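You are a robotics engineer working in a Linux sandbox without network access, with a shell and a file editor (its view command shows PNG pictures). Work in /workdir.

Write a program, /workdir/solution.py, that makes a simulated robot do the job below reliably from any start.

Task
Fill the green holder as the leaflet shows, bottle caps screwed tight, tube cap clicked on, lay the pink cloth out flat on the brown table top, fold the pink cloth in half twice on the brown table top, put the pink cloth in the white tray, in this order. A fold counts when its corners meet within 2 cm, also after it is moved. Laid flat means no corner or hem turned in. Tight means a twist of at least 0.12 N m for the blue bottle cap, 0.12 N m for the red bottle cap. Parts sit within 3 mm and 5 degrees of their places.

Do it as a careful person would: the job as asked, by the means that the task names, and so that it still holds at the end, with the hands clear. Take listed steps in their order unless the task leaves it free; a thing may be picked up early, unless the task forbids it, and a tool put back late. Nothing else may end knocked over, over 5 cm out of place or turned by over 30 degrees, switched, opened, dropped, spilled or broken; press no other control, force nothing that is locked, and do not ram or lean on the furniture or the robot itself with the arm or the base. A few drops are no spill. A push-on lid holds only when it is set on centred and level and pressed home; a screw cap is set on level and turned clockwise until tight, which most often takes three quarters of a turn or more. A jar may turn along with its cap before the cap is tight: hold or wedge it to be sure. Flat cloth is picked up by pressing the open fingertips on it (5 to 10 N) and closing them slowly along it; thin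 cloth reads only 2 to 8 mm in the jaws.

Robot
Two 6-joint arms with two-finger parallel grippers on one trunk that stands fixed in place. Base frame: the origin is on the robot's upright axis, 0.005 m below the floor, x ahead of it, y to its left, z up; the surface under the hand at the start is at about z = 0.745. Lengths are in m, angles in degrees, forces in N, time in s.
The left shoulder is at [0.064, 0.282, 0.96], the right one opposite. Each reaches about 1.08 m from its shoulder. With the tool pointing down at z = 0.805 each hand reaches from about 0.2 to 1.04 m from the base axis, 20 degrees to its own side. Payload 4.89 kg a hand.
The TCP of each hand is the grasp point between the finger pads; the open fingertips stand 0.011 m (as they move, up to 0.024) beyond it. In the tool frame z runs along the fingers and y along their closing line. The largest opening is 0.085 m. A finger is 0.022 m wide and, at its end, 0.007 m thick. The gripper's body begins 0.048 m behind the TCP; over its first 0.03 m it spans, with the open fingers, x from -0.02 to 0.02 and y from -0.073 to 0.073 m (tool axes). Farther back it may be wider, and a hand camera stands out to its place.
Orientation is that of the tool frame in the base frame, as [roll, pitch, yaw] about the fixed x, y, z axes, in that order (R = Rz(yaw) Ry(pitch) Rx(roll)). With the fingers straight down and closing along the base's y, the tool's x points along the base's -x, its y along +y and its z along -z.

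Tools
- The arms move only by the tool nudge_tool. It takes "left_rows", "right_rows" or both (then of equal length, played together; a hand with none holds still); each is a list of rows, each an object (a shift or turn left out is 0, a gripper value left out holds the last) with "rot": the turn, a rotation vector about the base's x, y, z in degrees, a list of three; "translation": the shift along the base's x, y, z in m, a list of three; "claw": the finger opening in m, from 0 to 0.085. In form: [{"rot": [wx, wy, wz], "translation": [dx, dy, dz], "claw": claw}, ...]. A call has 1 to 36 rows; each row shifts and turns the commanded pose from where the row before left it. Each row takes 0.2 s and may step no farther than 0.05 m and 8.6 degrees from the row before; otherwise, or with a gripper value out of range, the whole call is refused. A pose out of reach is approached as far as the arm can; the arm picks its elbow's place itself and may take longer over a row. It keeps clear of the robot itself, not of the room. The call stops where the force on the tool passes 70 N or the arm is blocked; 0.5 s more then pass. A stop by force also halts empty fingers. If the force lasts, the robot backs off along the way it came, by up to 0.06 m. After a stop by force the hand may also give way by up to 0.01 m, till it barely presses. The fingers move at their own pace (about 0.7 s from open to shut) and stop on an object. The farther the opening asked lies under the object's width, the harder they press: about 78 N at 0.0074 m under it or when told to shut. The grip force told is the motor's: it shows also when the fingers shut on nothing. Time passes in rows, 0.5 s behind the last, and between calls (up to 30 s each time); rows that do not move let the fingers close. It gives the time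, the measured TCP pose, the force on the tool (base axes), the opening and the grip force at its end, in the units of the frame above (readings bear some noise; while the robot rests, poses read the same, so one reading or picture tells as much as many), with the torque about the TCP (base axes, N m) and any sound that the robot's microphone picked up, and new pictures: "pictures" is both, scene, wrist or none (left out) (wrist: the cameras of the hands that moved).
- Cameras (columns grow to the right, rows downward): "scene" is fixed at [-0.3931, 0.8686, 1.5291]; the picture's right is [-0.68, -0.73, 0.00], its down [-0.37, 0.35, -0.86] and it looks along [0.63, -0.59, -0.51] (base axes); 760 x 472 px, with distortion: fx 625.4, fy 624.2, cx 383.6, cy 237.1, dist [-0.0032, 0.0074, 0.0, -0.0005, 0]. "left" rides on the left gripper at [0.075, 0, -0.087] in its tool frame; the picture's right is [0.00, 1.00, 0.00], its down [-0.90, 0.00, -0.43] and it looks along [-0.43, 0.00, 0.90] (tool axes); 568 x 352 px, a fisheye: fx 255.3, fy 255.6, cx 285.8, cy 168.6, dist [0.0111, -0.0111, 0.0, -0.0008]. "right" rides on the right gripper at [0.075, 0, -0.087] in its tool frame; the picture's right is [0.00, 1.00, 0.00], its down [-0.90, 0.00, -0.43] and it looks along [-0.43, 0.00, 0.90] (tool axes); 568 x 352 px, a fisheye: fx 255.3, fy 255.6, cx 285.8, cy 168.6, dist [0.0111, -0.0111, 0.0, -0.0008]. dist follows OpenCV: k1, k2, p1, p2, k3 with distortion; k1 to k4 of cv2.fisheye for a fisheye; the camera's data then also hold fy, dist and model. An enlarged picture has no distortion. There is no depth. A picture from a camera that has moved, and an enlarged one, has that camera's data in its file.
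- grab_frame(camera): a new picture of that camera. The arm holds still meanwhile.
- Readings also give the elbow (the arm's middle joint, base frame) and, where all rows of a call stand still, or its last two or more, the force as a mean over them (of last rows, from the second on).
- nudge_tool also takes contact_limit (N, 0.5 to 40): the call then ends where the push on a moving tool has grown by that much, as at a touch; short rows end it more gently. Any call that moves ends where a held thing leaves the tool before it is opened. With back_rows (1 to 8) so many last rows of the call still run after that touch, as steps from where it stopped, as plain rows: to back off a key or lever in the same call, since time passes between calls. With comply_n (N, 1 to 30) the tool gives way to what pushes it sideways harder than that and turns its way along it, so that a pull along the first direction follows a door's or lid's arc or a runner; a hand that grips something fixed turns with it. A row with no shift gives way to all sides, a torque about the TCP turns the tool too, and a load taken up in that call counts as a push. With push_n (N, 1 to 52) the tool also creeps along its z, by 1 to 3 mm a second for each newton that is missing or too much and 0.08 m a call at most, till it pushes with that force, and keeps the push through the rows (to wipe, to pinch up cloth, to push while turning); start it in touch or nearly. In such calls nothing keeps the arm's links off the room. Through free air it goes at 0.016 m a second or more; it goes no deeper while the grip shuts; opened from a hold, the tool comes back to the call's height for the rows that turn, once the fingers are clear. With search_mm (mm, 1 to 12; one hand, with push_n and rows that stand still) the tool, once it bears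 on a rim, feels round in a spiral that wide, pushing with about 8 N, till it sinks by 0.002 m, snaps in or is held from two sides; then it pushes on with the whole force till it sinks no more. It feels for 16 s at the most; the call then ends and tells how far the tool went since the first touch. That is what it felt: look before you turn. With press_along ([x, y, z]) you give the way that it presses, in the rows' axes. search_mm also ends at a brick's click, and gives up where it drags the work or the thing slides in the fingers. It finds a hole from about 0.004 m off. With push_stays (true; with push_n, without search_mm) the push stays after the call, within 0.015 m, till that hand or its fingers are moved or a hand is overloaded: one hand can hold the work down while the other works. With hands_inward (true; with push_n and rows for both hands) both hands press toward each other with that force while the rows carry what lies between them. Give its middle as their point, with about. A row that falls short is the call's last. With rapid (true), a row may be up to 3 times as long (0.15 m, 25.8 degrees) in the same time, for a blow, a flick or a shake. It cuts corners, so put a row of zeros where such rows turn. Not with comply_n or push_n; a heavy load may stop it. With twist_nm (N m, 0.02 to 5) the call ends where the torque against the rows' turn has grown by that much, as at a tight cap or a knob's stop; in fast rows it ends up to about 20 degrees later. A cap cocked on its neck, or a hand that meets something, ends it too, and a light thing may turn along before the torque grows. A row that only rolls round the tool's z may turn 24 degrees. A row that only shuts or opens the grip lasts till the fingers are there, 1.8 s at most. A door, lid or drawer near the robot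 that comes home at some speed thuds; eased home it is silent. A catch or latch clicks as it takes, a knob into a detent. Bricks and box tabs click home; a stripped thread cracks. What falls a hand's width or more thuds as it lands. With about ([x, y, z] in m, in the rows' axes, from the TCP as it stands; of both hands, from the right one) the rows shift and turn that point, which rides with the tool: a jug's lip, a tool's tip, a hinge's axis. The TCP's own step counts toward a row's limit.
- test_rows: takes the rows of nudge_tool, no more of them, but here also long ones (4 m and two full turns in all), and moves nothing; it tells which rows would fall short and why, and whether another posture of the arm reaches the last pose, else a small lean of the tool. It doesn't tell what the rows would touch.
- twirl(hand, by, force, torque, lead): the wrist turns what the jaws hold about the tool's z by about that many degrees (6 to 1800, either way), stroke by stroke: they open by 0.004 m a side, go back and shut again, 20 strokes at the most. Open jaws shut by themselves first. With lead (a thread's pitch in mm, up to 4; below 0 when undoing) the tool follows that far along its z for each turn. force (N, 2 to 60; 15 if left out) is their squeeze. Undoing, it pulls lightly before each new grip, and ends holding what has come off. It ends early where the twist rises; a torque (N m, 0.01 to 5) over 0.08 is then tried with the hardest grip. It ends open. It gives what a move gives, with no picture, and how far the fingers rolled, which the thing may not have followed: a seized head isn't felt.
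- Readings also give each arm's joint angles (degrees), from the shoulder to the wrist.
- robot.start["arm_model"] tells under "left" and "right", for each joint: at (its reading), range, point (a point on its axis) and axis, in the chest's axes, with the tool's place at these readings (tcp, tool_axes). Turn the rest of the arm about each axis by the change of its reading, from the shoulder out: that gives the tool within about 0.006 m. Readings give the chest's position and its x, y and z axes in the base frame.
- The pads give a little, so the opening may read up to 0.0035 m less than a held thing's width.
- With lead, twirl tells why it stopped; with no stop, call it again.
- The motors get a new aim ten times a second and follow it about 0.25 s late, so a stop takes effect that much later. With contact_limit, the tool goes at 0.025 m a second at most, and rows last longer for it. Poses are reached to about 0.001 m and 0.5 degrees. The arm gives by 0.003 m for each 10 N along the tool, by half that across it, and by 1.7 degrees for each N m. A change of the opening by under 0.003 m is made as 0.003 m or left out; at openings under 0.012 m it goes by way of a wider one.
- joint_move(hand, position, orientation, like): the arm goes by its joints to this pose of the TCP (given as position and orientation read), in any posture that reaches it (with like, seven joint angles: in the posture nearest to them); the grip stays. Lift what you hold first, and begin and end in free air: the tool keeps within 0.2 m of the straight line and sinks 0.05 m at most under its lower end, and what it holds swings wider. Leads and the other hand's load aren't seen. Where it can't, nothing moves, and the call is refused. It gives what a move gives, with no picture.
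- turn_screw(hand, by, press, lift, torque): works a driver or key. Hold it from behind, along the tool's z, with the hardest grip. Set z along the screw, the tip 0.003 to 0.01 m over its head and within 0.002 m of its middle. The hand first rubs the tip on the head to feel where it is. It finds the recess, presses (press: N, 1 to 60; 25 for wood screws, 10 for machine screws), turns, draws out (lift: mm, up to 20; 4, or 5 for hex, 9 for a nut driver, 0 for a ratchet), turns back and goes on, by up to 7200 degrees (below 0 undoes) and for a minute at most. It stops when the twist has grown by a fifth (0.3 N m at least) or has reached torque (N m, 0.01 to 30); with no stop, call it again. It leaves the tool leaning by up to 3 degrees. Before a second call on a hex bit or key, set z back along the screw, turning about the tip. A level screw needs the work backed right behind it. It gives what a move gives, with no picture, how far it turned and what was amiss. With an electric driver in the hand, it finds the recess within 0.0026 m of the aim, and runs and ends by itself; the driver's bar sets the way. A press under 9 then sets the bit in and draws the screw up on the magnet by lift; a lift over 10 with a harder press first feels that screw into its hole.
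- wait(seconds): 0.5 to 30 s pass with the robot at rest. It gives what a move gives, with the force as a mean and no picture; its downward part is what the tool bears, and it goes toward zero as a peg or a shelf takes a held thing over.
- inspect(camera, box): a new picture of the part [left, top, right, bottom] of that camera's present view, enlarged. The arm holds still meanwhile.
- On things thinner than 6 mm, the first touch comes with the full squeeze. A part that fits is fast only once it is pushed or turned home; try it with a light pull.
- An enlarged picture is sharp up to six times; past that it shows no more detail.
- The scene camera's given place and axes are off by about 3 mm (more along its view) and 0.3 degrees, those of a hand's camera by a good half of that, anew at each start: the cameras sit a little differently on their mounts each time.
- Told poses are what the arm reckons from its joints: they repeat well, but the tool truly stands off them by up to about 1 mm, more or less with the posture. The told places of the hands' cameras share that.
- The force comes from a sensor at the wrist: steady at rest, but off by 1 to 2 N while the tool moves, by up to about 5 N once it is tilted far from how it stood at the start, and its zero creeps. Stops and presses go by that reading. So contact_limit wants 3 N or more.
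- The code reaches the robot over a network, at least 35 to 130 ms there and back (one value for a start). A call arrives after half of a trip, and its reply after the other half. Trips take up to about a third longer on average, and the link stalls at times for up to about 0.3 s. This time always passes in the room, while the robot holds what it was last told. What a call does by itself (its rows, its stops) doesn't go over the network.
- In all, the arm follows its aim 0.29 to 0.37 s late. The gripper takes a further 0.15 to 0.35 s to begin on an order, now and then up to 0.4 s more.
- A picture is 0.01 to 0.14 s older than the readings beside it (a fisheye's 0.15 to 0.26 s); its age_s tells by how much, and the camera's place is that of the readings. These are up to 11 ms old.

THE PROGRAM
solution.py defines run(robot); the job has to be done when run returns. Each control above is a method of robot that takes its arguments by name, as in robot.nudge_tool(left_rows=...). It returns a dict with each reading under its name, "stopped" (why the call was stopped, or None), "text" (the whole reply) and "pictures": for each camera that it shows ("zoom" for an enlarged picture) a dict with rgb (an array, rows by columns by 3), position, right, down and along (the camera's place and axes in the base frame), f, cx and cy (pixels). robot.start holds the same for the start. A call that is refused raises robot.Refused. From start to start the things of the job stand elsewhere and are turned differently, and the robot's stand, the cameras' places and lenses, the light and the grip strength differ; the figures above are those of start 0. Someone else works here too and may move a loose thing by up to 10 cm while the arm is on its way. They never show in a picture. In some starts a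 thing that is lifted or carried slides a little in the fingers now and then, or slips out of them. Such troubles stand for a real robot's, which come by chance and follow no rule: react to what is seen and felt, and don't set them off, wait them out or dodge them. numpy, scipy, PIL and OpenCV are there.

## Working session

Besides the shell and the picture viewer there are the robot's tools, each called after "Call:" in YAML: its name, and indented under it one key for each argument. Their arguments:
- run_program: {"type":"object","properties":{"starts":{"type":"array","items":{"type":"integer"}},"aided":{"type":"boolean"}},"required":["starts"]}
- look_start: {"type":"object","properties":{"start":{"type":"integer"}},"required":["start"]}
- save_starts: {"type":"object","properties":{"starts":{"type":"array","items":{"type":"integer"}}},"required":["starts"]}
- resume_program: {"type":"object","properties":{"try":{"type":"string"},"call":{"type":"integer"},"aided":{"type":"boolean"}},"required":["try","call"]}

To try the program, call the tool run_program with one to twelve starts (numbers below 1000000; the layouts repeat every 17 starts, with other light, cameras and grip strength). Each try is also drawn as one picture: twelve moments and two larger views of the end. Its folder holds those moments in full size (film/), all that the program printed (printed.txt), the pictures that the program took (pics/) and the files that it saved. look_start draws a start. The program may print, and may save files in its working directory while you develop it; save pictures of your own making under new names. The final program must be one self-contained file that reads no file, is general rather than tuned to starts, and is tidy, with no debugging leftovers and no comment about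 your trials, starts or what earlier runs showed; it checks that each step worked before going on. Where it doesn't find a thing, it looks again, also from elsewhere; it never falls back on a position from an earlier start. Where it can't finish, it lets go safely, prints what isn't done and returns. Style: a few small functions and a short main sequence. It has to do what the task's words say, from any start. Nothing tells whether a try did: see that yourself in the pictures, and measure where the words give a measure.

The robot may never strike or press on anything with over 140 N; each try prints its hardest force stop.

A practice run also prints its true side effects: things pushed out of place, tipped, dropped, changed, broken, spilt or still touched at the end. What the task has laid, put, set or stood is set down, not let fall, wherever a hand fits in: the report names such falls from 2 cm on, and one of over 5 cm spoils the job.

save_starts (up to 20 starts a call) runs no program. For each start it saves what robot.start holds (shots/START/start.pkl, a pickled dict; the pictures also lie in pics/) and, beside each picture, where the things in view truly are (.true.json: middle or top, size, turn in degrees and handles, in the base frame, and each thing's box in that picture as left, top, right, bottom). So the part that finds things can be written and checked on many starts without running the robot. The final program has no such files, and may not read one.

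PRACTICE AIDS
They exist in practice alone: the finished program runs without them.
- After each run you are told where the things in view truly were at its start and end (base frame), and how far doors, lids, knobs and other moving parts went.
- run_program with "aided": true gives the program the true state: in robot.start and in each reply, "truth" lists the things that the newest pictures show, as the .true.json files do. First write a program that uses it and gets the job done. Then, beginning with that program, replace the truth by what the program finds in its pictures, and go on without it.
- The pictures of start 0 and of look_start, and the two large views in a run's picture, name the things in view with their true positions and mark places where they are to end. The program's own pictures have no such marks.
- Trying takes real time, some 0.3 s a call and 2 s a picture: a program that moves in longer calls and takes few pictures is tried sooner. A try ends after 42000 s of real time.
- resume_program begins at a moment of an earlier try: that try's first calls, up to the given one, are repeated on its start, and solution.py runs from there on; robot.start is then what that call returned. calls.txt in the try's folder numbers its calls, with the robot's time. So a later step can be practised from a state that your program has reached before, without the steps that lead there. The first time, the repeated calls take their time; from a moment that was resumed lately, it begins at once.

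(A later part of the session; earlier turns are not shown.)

```bash
cd /workdir; python3 cs.py '103*' | cut -c1-260
```

```text
103_start136 [0.7626 KIT@167 0.31e0 SHAKE 0.39e0 0.43e1 0.79e3 EDGE 0.91e4 STR 0.97e4 FLAT@239(skew -4) 0.48e2 
     @252 fold1 [[-1,-1,5],[-4,2,9]] near [-0.3624  0.0958] w0.0025,0.0022 L41 0.20e0 0.25e0 
     @274 fold2 [[5,4,-3],[0,-3,-2],[-2,-1,1],[-3,0,4]] max 10 [-0.3601  0.0966] sb6.5 sb3.5 0.25e0 w0.0036,0.004 L41 0.25e0 
     @314 tray [[4,2,-2],[-1,-2,-1],[-2,0,1],[-2,1,3]] max 8 [-0.2189 -0.2525] sb2.0 sb2.5
103_start145 [0.8047 KIT@168 0.30e0 SHAKE 0.42e0 0.50e2 0.71e1 EDGE 0.89e4 STR 0.94e4 STR 0.96e4 STR 0.98e4 STR 0.99e4 FLAT@270(skew 6) 0.50e2 
     @283 fold1 [[1,0,1],[-2,1,4]] near [-0.3644  0.0972] w0.0023,0.0023 L41 0.21e0 0.26e0 
     @305 fold2 [[4,0,-6],[-1,-3,-1],[-2,1,3],[-1,3,5]] max 12 [-0.3654  0.0974] sb6.0 sb6.5 0.25e0 w0.0037,0.0037 L41 0.26e0 
     @345 tray [[2,0,-4],[-2,-4,-2],[-1,0,2],[1,3,3]] max 9 [-0.2228 -0.2528] sb2.5 sb2.0
103_start149 [0.8128 KIT@176 0.27e0 SHAKE 0.29e1 0.30e0 0.32e0 SHAKE 0.18e0 0.20e0 0.34e0 0.45e0 0.78e1 EDGE 0.85e1 STR 0.74e1 SHAKE 0.34e0 0.47e0 0.83e1 EDGE 0.82e1 EDGE 0.82e0 SHAKE 0.30e0 0.36e0 0.87e2 EDGE 0.87e2 STR 0.89e4 STR 0.93e4 STR 0.96e4 FLAT@459(s
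     @472 fold1 [[-1,6,22],[-3,6,5]] near [-0.3627  0.0957] w0.0024,0.002 L46 0.20e0 0.25e0 
     @493 fold2 [[1,0,-4],[2,3,-3],[-2,-4,-3],[-2,0,9]] max 13 [-0.3627  0.0924] sb6.5 sb27.0 !th do not meet 0.25e0 0.25e0 w0.0036,0.0036 L46 0.25e0 
     @534 tray [[1,1,-5],[1,3,-3],[-2,-4,-2],[0,0,9]] max 13 [-0.226  -0.2484] sb1.5 sb6.0
103_start150 [0.8575 KIT@178 0.27e0 SHAKE 0.37e0 0.42e1 0.81e2 EDGE 0.85e4 STR 0.92e4 STR 0.89e4 STR 0.97e4 STR 0.93e2 EDGE !y to the cloth 0.41e0 SHAKE 0.27e0 0.57e1 0.66e1 EDGE 0.90e4 STR 0.95e4 STR 0.96e4 STR 0.98e4 FLAT@377(skew -4) 0.49e2 
     @390 fold1 [[1,2,11],[0,-1,8]] near [-0.366   0.0963] w0.0025,0.002 L51 0.20e0 0.25e0 
     @410 fold2 [[2,2,-7],[1,2,-2],[-2,-3,-2],[-1,-1,10]] max 16 [-0.3645  0.0911] sb2.5 sb27.5 !th do not meet 0.25e0 0.25e0 w0.0035,0.0032 L50 0.25e0 
     @450 tray [[0,2,-5],[-1,2,-1],[-1,-3,-1],[1,0,7]] max 12 [-0.2257 -0.2488] sb4.5 sb8.0
103_start152 [0.9133 KIT@171 0.29e0 SHAKE 0.38e0 0.50e2 0.72e2 EDGE 0.91e4 STR 0.96e4 STR 0.96e4 STR 0.98e4 STR 0.98e4 STR 0.98e4 STR 0.97e4 STR 0.97e4 STR 0.97e4 STR 0.98e4 FLAT@324(skew -8) 0.49e2 
     @337 fold1 [[-4,2,2],[-7,1,2]] near [-0.3641  0.0985] w0.0024,0.0024 L51 0.19e0 0.24e0 
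     @357 fold2 [[5,3,-2],[-5,-3,-1],[-1,0,1],[1,-1,1]] max 11 [-0.3669  0.0884] sb1.5 sb2.0 0.24e0 w0.0041,0.0041 L51 0.25e0 
     @395 tray [[4,2,-3],[-6,-3,-1],[1,1,3],[2,-1,1]] max 12 [-0.2255 -0.2542] sb7.0 sb8.0
103_start153 [0.7631 KIT@167 0.31e0 SHAKE 0.33e0 0.47e2 0.71e1 EDGE !t at the cloth 0.71e1 SHAKE 0.30e0 0.42e1 0.89e4 STR 0.97e4 FLAT@279(skew -6) 0.49e2 
     @292 fold1 [[-4,-1,4],[1,3,2]] near [-0.362   0.0976] w0.0023,0.0023 L41 0.18e0 0.25e0 
     @314 fold2 [[-2,2,-5],[2,-2,-3],[2,0,3],[-1,0,6]] max 11 [-0.3261  0.104 ] sb7.0 sb6.0 L37 slid6 0.25e0 spineTrue [1.8] 0.25e0 w0.004,0.004 L41 0.25e0 
     @367 tray [[0,2,-3],[-1,-2,-1],[2,1,0],[-1,0,4]] max 7 [-0.2239 -0.2551] sb3.5 sb5.5
103_start155 [0.8330 KIT@169 0.34e0 SHAKE 0.43e0 0.48e0 0.71e1 EDGE 0.92e2 EDGE 0.94e2 STR 0.90e4 STR 0.95e4 FLAT@258(skew 8) 0.49e2 
     @271 fold1 [[-2,5,10],[-1,3,7]] near [-0.3618  0.0961] w0.0021,0.0021 L45 0.21e0 0.26e0 
     @292 fold2 [[-1,2,-2],[0,-2,-1],[1,-3,0],[0,2,3]] max 6 [-0.3589  0.0974] sb3.5 sb3.5 0.26e0 w0.0035,0.0035 L45 0.26e0 
     @331 tray [[1,2,-2],[-1,-2,-2],[0,-2,0],[1,3,4]] max 8 [-0.2182 -0.2486] sb3.0 sb1.0
103_start156 [0.7818 KIT@168 0.26e0 SHAKE 0.38e0 0.65e1 !as slipped out 0.36e0 SHAKE 0.16e0 0.26e0 0.41e0 0.62e0 0.76e1 EDGE 0.90e2 STR 0.91e2 EDGE 0.93e2 STR 0.94e4 STR 0.96e4 STR 0.92e2 SHAKE 0.31e0 0.40e1 0.88e6 STR 0.96e4 FLAT@395(skew -1) 0.49e2 
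     @408 fold1 [[-4,-2,9],[-10,0,13]] near [-0.3603  0.096 ] w0.0024,0.0024 L41 0.17e0 0.25e0 
     @430 fold2 [[0,2,-6],[-5,-4,-6],[5,2,2],[1,0,10]] max 17 [-0.3282  0.0899] sb2.0 sb4.5 L42 slid14 0.25e0 spineFalse [3.4] 0.25e0 w0.0031,0.0041 !way the cloth.
103_start160 [0.8245 KIT@396 !way the cloth.
103_start161 [0.9525 KIT@167 0.32e0 SHAKE 0.34e0 0.49e2 0.81e2 EDGE 0.91e4 STR 0.98e4 STR 0.98e4 FLAT@249(skew -1) 0.49e2 
     @262 fold1 [[3,3,2],[-4,0,3]] near [-0.3633  0.0969] w0.0025,0.002 L50 0.20e0 0.25e0 
     @282 fold2 [[0,2,-4],[0,0,-2],[-1,-2,2],[1,0,3]] max 8 [-0.3609  0.0947] sb2.5 sb29.5 !th do not meet 0.25e0 0.25e0 w0.0036,0.0036 L51 0.25e0 
     @322 tray [[2,2,-3],[-1,0,-1],[-2,-2,2],[1,0,3]] max 8 [-0.221  -0.2514] sb1.5 sb14.0
103_start162 [0.8056 KIT@185 0.31e0 SHAKE 0.29e0 0.30e0 0.34e0 0.49e1 0.79e3 EDGE 0.87e2 EDGE !y to the cloth 0.39e0 SHAKE 0.27e0 0.47e0 0.73e1 EDGE 0.90e2 EDGE 0.93e2 STR 0.93e4 STR 0.97e4 FLAT@372(skew 4) 0.50e2 
     @385 fold1 [[-8,2,8],[-8,5,8]] near [-0.3617  0.0953] w0.0025,0.0025 L41 0.17e0 0.26e0 
     @408 fold2 [[4,7,-4],[-5,-3,-1],[5,-3,-1],[-5,-1,5]] max 15 [-0.3314  0.0829] sb4.5 sb6.5 L42 slid15 0.26e0 spineTrue [0.8] 0.26e0 w0.0032,0.004 !way the cloth.
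103_start163 [0.7726 KIT@167 0.29e0 SHAKE 0.36e0 0.56e1 0.84e4 STR 0.96e4 EDGE 0.87e2 STR 0.81e2 EDGE 0.89e4 STR 0.93e4 STR 0.97e4 FLAT@294(skew -6) 0.49e2 
     @307 fold1 [[-4,-2,2],[-8,15,9]] near [-0.364   0.0972] w0.0023,0.002 L41 0.17e0 0.24e0 
     @329 fold2 [[5,3,-1],[-1,-6,0],[0,3,0],[-4,0,2]] max 11 [-0.3309  0.0904] sb4.0 sb14.5 L37 slid14 0.25e0 spineTrue [1.] 0.25e0 w0.004,0.0036 L41 0.25e0 
     @382 tray [[6,2,-1],[-1,-5,-1],[0,3,1],[-4,0,1]] max 10 [-0.2121 -0.2506] sb3.0 sb3.5
```

```bash
cd /workdir && ls && wc -l src/*.py
```

```text
__pycache__
b.sh
chk.py
cm.py
colstat.py
crop.py
cs.py
cz.py
dev.py
dr.py
ds.sh
ed.py
ev.py
exp
fl.py
fz.py
hues.py
ks.sh
lg.sh
lm.py
m.png
meas2.py
meas3.py
meas_holder.py
miss.py
mk.sh
mont.py
nz.py
pics
pk.py
rank.pkl
runs
sh.py
sh2.py
shots
show.py
sl.py
solution.py
src
start0
stk.py
t1.py
t2.py
t3.py
t4.py
t5.py
t6.py
t7.py
t8.py
t9.py
t_blunt.py
t_grip.py
t_rank.py
t_reach.py
t_step.py
tabs.py
tg.py
thin.py
truth.py
tw.sh
v
  234 src/10_motion.py
   99 src/20_vision.py
  144 src/30_fit.py
  256 src/40_scene.py
  424 src/50_kit.py
   97 src/60_cloth.py
  292 src/70_spread.py
  248 src/80_fold.py
   16 src/90_run.py
 1810 total
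```

```bash
cd /workdir && cat src/10_motion.py src/20_vision.py
```

```text
"""Fill the wiping-kit holder, then spread the pink cloth, fold it twice and lay it in the tray."""
import contextlib
import functools
import itertools
from dataclasses import dataclass

import cv2
import numpy as np
from scipy import ndimage
from scipy.optimize import least_squares, minimize
from scipy.spatial import ConvexHull, KDTree
from scipy.spatial.transform import Rotation

HANDS = ("left", "right")
X, Y, Z = np.eye(3)
DOWN = np.diag([-1.0, 1.0, -1.0])
OPEN = 0.085


class Trouble(Exception):
    """A step did not work out."""


# ---------------------------------------------------------------- geometry

def unit(v):
    v = np.asarray(v, float)
    return v / np.maximum(np.linalg.norm(v, axis=-1, keepdims=True), 1e-12)


def norm(v):
    return np.linalg.norm(v, axis=-1)


def turn(axis, degrees):
    return Rotation.from_rotvec(unit(axis) * np.radians(degrees)).as_matrix()


def rotvec(matrix):
    return Rotation.from_matrix(matrix).as_rotvec(degrees=True)


def heading(v):
    return np.degrees(np.arctan2(v[1], v[0]))


def level(degrees):
    return np.array([np.cos(np.radians(degrees)), np.sin(np.radians(degrees)), 0.0])


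def wrap(degrees, period=360):
    return (degrees + period / 2) % period - period / 2


def at_height(point, z):
    return np.array([point[0], point[1], z])


class Pose:
    """A rigid frame: position p and rotation matrix R."""

    def __init__(self, p=(0, 0, 0), R=None):
        self.p = np.array(p, float)
        self.R = np.eye(3) if R is None else np.array(R, float)

    def __matmul__(self, other):
        return Pose(self(other.p), self.R @ other.R)

    def __call__(self, points):
        return np.asarray(points, float) @ self.R.T + self.p

    def inv(self):
        return Pose(-self.p @ self.R, self.R.T)

    def shifted(self, by):
        return Pose(self.p + by, self.R)

    def varied(self, step):
        """Shifted by step[:3] and turned about its origin by the rotation vector step[3:]."""
        return Pose(self.p + step[:3], Rotation.from_rotvec(step[3:]).as_matrix() @ self.R)

    def toward(self, other, share):
        spin = Rotation.from_matrix(other.R @ self.R.T).as_rotvec()
        return self.varied(np.r_[other.p - self.p, spin] * share)


def hand_down(point, camera_side, lean=0.0):
    """Fingers down at a point, the camera toward a heading; lean tips the wrist away from the camera."""
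    return Pose(point, turn(Z, camera_side + 180) @ turn(Y, lean) @ DOWN)


# ---------------------------------------------------------------- arms

class Arm:
    """Closed-form reach and wrist roll of one arm, with the elbow up."""

    def __init__(self, model, chest):
        points, axes = np.array(model["point"]) + chest, np.array(model["axis"])
        gap = lambda a, b, axis: norm(np.cross(b - a, unit(axis)))
        self.base = at_height(points[0], points[1][2])
        self.longest = gap(points[1], points[3], axes[1]) + gap(points[3], points[4], axes[1])
        self.offset = (points[5] - self.base) @ unit(axes[1])
        self.wrist = gap(points[5], points[6], axes[6])
        self.flange = gap(points[5], model["tcp"] + chest, axes[5])
        self.table = None

    def wrist_links(self, p, along):
        """The axis of the middle wrist joint, and the three wrist joints' places up to the forearm's end."""
        centre = p - self.flange * along
        out = centre - self.base
        across = level(heading(out) + 90 - np.degrees(np.arcsin(np.clip(self.offset / norm(out[:2]), -1, 1))))
        axis = np.cross(along, across)
        return axis, centre - np.cumsum([0 * Z, self.wrist * unit(axis), self.offset * across], axis=0)

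    def wrist_points(self, pose):
        """Points all round the wrist's housings."""
        joints = self.wrist_links(pose.p, pose.R[:, 2])[1]
        line = np.linspace(joints[:-1], joints[1:], 5).reshape(-1, 1, 3)
        return (line + 0.062 * unit(list(itertools.product((-1, 0, 1), repeat=3)))).reshape(-1, 3)

    def roll(self, pose):
        back = -self.wrist_links(pose.p, pose.R[:, 2])[0]
        return np.degrees(np.arctan2(np.cross(back, pose.R[:, 0]) @ pose.R[:, 2], back @ pose.R[:, 0]))

    def reaches(self, pose):
        """Whether the pose is in reach, with the wrist short of the wall at the table's right end."""
        axis, joints = self.wrist_links(pose.p, pose.R[:, 2])
        if self.table and self.table.inv()(joints)[:, 1].min() < -0.515:
            return False
        return 0.2 < norm(joints[2] - self.base) < self.longest - 0.006 and norm(axis) > 0.35 and abs(self.roll(pose)) < 171

    def within_reach(self, pose):
        """The pose, drawn toward the arm's base if it lies too far out."""
        for _ in range(3):
            excess = norm(self.wrist_links(pose.p, pose.R[:, 2])[1][2] - self.base) - self.longest + 0.004
            if excess > 0:
                pose = pose.shifted(unit(at_height(self.base - pose.p, 0)) * excess)
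        return pose

    def between(self, start, end, share):
        """A pose on the way from start to end that keeps the wrist roll inside its range."""
        p = start.p + (end.p - start.p) * share
        along = unit(start.R[:, 2] * (1 - share) + end.R[:, 2] * share)
        roll = self.roll(start) * (1 - share) + self.roll(end) * share
        x = turn(along, roll) @ -unit(self.wrist_links(p, along)[0])
        return Pose(p, np.c_[x, np.cross(along, x), along])


def resample(paths, step, degrees):
    """Spread rows evenly over dense paths (one per hand), so that no row is longer than asked."""
    lengths = [[max(norm(b.p - a.p) / step, norm(rotvec(b.R @ a.R.T)) / degrees)
                for a, b in zip(path, path[1:])] for path in paths.values()]
    run = np.r_[0, np.cumsum(np.max(lengths, axis=0) + 1e-9)]
    marks = np.interp(np.linspace(0, run[-1], int(np.ceil(run[-1])) + 1), run, np.arange(len(run)))
    index = np.minimum(marks.astype(int), len(run) - 2)
    return {hand: [path[i].toward(path[i + 1], mark - i) for i, mark in zip(index, marks)]
            for hand, path in paths.items()}


def rows_along(path):
    return [{"translation": (b.p - a.p).tolist(), "rot": rotvec(b.R @ a.R.T).tolist()} for a, b in zip(path, path[1:])]


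class Rig:
    """The robot with its latest readings, and moves given as poses."""

    def __init__(self, robot):
        self.robot = robot
        self.reading = dict(robot.start)
        chest = np.array(robot.start["chest position"])
        self.arm = {hand: Arm(robot.start["arm_model"][hand], chest) for hand in HANDS}
        self.mount, self.browns, self.heard, self.strength = {hand: Pose() for hand in HANDS}, {}, "", 0.0

    def call(self, control, **arguments):
        reply = getattr(self.robot, control)(**arguments)
        self.reading.update(reply)
        self.heard += str(reply.get("heard", ""))
        self.strength = max(self.strength, *(self.reading[hand + "_grip_force"] for hand in HANDS))
        return reply

    def pose(self, hand):
        angles = self.reading[hand + "_orientation"]
        return Pose(self.reading[hand + "_position"], Rotation.from_euler("xyz", angles, degrees=True).as_matrix())

    def width(self, hand):
        return self.reading[hand + "_gripper_width"]

    def rows(self, rows, **options):
        """Play rows for one or both hands; tells why they were stopped, or None."""
        for first in range(0, max(map(len, rows.values())), 36):
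            part = {hand + "_rows": each[first:first + 36] for hand, each in rows.items()}
            reply = self.call("nudge_tool", **part, **options)
            if reply["stopped"] or "out of reach" in reply["text"]:
                return reply["stopped"] or "out of reach"
        return None

    def follow(self, paths, step=0.045, degrees=8.0, claw=None, rest=0, **options):
        """Run the hands together through dense lists of poses, from where they stand."""
        paths = resample({hand: [self.pose(hand)] + list(path) for hand, path in paths.items()}, step, degrees)
        rows = {hand: rows_along([start, *map(self.arm[hand].within_reach, way)]) + [{}] * rest
                for hand, (start, *way) in paths.items()}
        if claw is not None:
            for each in rows.values():
                each[0]["claw"] = float(min(claw, OPEN))
        return self.rows(rows, **options)

    def route(self, hand, *stops):
        legs = zip((self.pose(hand),) + stops, stops)
        return [self.arm[hand].between(a, b, share) for a, b in legs for share in np.linspace(0, 1, 13)[1:]]

    def move(self, hand, *stops, **options):
        return self.follow({hand: self.route(hand, *stops)}, **options)

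    def move_both(self, stops, **options):
        return self.follow({hand: self.route(hand, *each) for hand, each in stops.items()}, **options)

    def shift(self, hand, by, **options):
        return self.follow({hand: [self.pose(hand).shifted(by)]}, **options)

    def can_move(self, stops):
        """Whether the arms would get through the poses, with arms and hands clear of each other."""
        routes = {hand: self.route(hand, *each) for hand, each in stops.items()}
        pairs = zip(*(routes.get(hand, itertools.repeat(self.pose(hand))) for hand in HANDS))
        if min(hand_gap(left.inv() @ right) for left, right in pairs) < 0.006:
            return False
        skip = 4 if max(map(len, stops.values())) <= 12 else 6
        rows = {hand + "_rows": rows_along(([self.pose(hand)] + route)[::skip]) for hand, route in routes.items()}
        try:
            return "fall short" not in self.robot.test_rows(**rows)["text"]
        except self.robot.Refused:
            return False

    def grip(self, hands, width, **options):
        return self.rows({hand: [{"claw": float(np.clip(width, 0, OPEN))}] for hand in hands}, **options)


# ---------------------------------------------------------------- pictures

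# Hues as (log red/green, log blue/green), counted from the hue of the brown table top; shade deepens them.
HUES = {"brown": [(0, 0), (-0.04, 0.06)], "white": [(-0.22, 0.24), (-0.17, 0.13), (-0.28, 0.08)],
        "pink": [(0.03, 0.32), (0.1, 0.23)], "yellow": [(-0.06, -0.55), (0, -1.1)], "orange": [(0.48, -0.62), (0.5, -1.0)],
        "red": [(0.5, 0.2), (0.85, -0.15), (0.92, -0.55)], "purple": [(0.08, 0.7), (0.33, 1.05)],
        "blue": [(-0.52, 0.65), (-0.7, 0.85)], "teal": [(-0.83, 0.28)], "green": [(-0.55, -0.05), (-0.95, -0.3)]}
COLOURS = list(HUES) + ["black"]
CAMERA = Pose([0.075, 0, -0.087], np.c_[Y, unit([-0.9026, 0, -0.4305]), unit([-0.4305, 0, 0.9026])])
FREE_VIEW = 17.0


class View:
    """An enlarged (distortion-free) picture of a hand camera, with the colour of each pixel."""

    def __init__(self, rig, hand, picture):
        self.mount, self.hand = rig.mount, hand
        self.tool, self.opening = rig.pose(hand), rig.width(hand)
        axes = np.c_[picture["right"], picture["down"], picture["along"]]
        self.told = Pose(picture["position"], Rotation.from_matrix(axes).as_matrix())
        self.f, self.middle = picture["f"], np.array([picture["cx"], picture["cy"]])
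        self.rgb = np.asarray(picture["rgb"], np.float32)
        self.shape = self.rgb.shape[:2]
        self.hidden = shadow(self, self.tool, fingers(self.opening))
        self.classify(rig.browns)

    @property
    def camera(self):
        return self.told @ self.mount[self.hand]

    def classify(self, browns):
        logs = np.log(cv2.GaussianBlur(self.rgb, (0, 0), 1.0) + 4)
        tones = np.dstack([logs[..., [0, 2]] - logs[..., [1]], logs.mean(axis=2)])
        some = tones[::4, ::4][self.hidden[::4, ::4] == 0]
        brown = browns.get(self.hand, np.array([0.2, -0.28, 4.5]))
        for reach in (0.1, 0.08) if self.hand in browns else (0.2, 0.14, 0.1, 0.08):
            near = (norm(some[:, :2] - brown[:2]) < reach) & (some[:, 2] > 3.7)
            if near.mean() > 0.06:
                brown = np.median(some[near], axis=0)
        if near.mean() > 0.35:
            browns[self.hand] = brown
        self.hue, self.light = np.float32(tones - brown)[..., :2], tones[..., 2] - brown[2]
        gaps = [np.min([norm(self.hue - np.float32(hue)) for hue in hues], axis=0) for hues in HUES.values()]
        self.colours = np.argmin(gaps, axis=0)
        dark = self.light < np.where(self.mask("white"), -0.55, -1.0)
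        self.colours[dark & self.mask("brown", "white", "pink")] = COLOURS.index("black")

    def mask(self, *names):
        return np.isin(self.colours, [COLOURS.index(name) for name in names])

    def pixels(self, points):
        local = self.camera.inv()(points)
        return local[..., :2] / np.maximum(local[..., 2:], 1e-3) * self.f + self.middle

    def on_plane(self, pixels, z):
        camera = self.camera
        rays = np.c_[(np.reshape(pixels, (-1, 2)) - self.middle) / self.f, np.ones(np.size(pixels) // 2)] @ camera.R.T
        return camera.p + rays * (z - camera.p[2]) / np.minimum(rays[:, 2:], -0.02)

    def holds(self, pixels, margin=2):
        return np.all((pixels >= margin) & (pixels < np.array(self.shape[::-1]) - 1 - margin), axis=-1)


def picture(rig, hand, points):
    """An enlarged picture that takes in the given points, as far as the camera sees them."""
    lens = rig.robot.start["pictures"][hand]
    local = (rig.pose(hand) @ CAMERA).inv()(points)
    angle = np.minimum(np.arctan2(norm(local[:, :2]), local[:, 2]), 1.0)
    spots = unit(local[:, :2]) * angle[:, None] * lens["f"] + [lens["cx"], lens["cy"]]
    size = np.array(lens["rgb"].shape[1::-1])
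    low = np.clip(spots.min(axis=0), 0, size - 60)
    high = np.clip(spots.max(axis=0), low + 60, size)
    reply = rig.call("inspect", camera=hand, box=[int(v) for v in (*low, *high)])
    return View(rig, hand, reply["pictures"]["zoom"])


def ring(centre, radius):
    return np.array([centre + radius * level(angle) for angle in range(0, 360, 30)])


def viewpoint(arm, target, height, side=180.0):
    """A reachable hand pose whose camera sees the target, clear of the fingers, from about overhead."""
    for back in np.arange(0, 0.6, 0.02):
        eye = target + height * Z + back * unit(at_height(arm.base - target, 0))
        along = unit(target - eye)
        right = unit(np.cross(along, level(side)))
        pose = Pose(eye, turn(right, -FREE_VIEW) @ np.c_[right, np.cross(along, right), along]) @ CAMERA.inv()
        if arm.reaches(pose):
            return pose
    raise Trouble("a place to look at is out of reach")


def outlines(mask, least):
    """Outer contours of the mask's patches of at least so many pixels, the largest first."""
    found = cv2.findContours(mask.astype(np.uint8), cv2.RETR_EXTERNAL, cv2.CHAIN_APPROX_NONE)[0]
    found = sorted(found, key=cv2.contourArea, reverse=True)
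    return [each[:, 0].astype(float) for each in found if cv2.contourArea(each) >= least]
```

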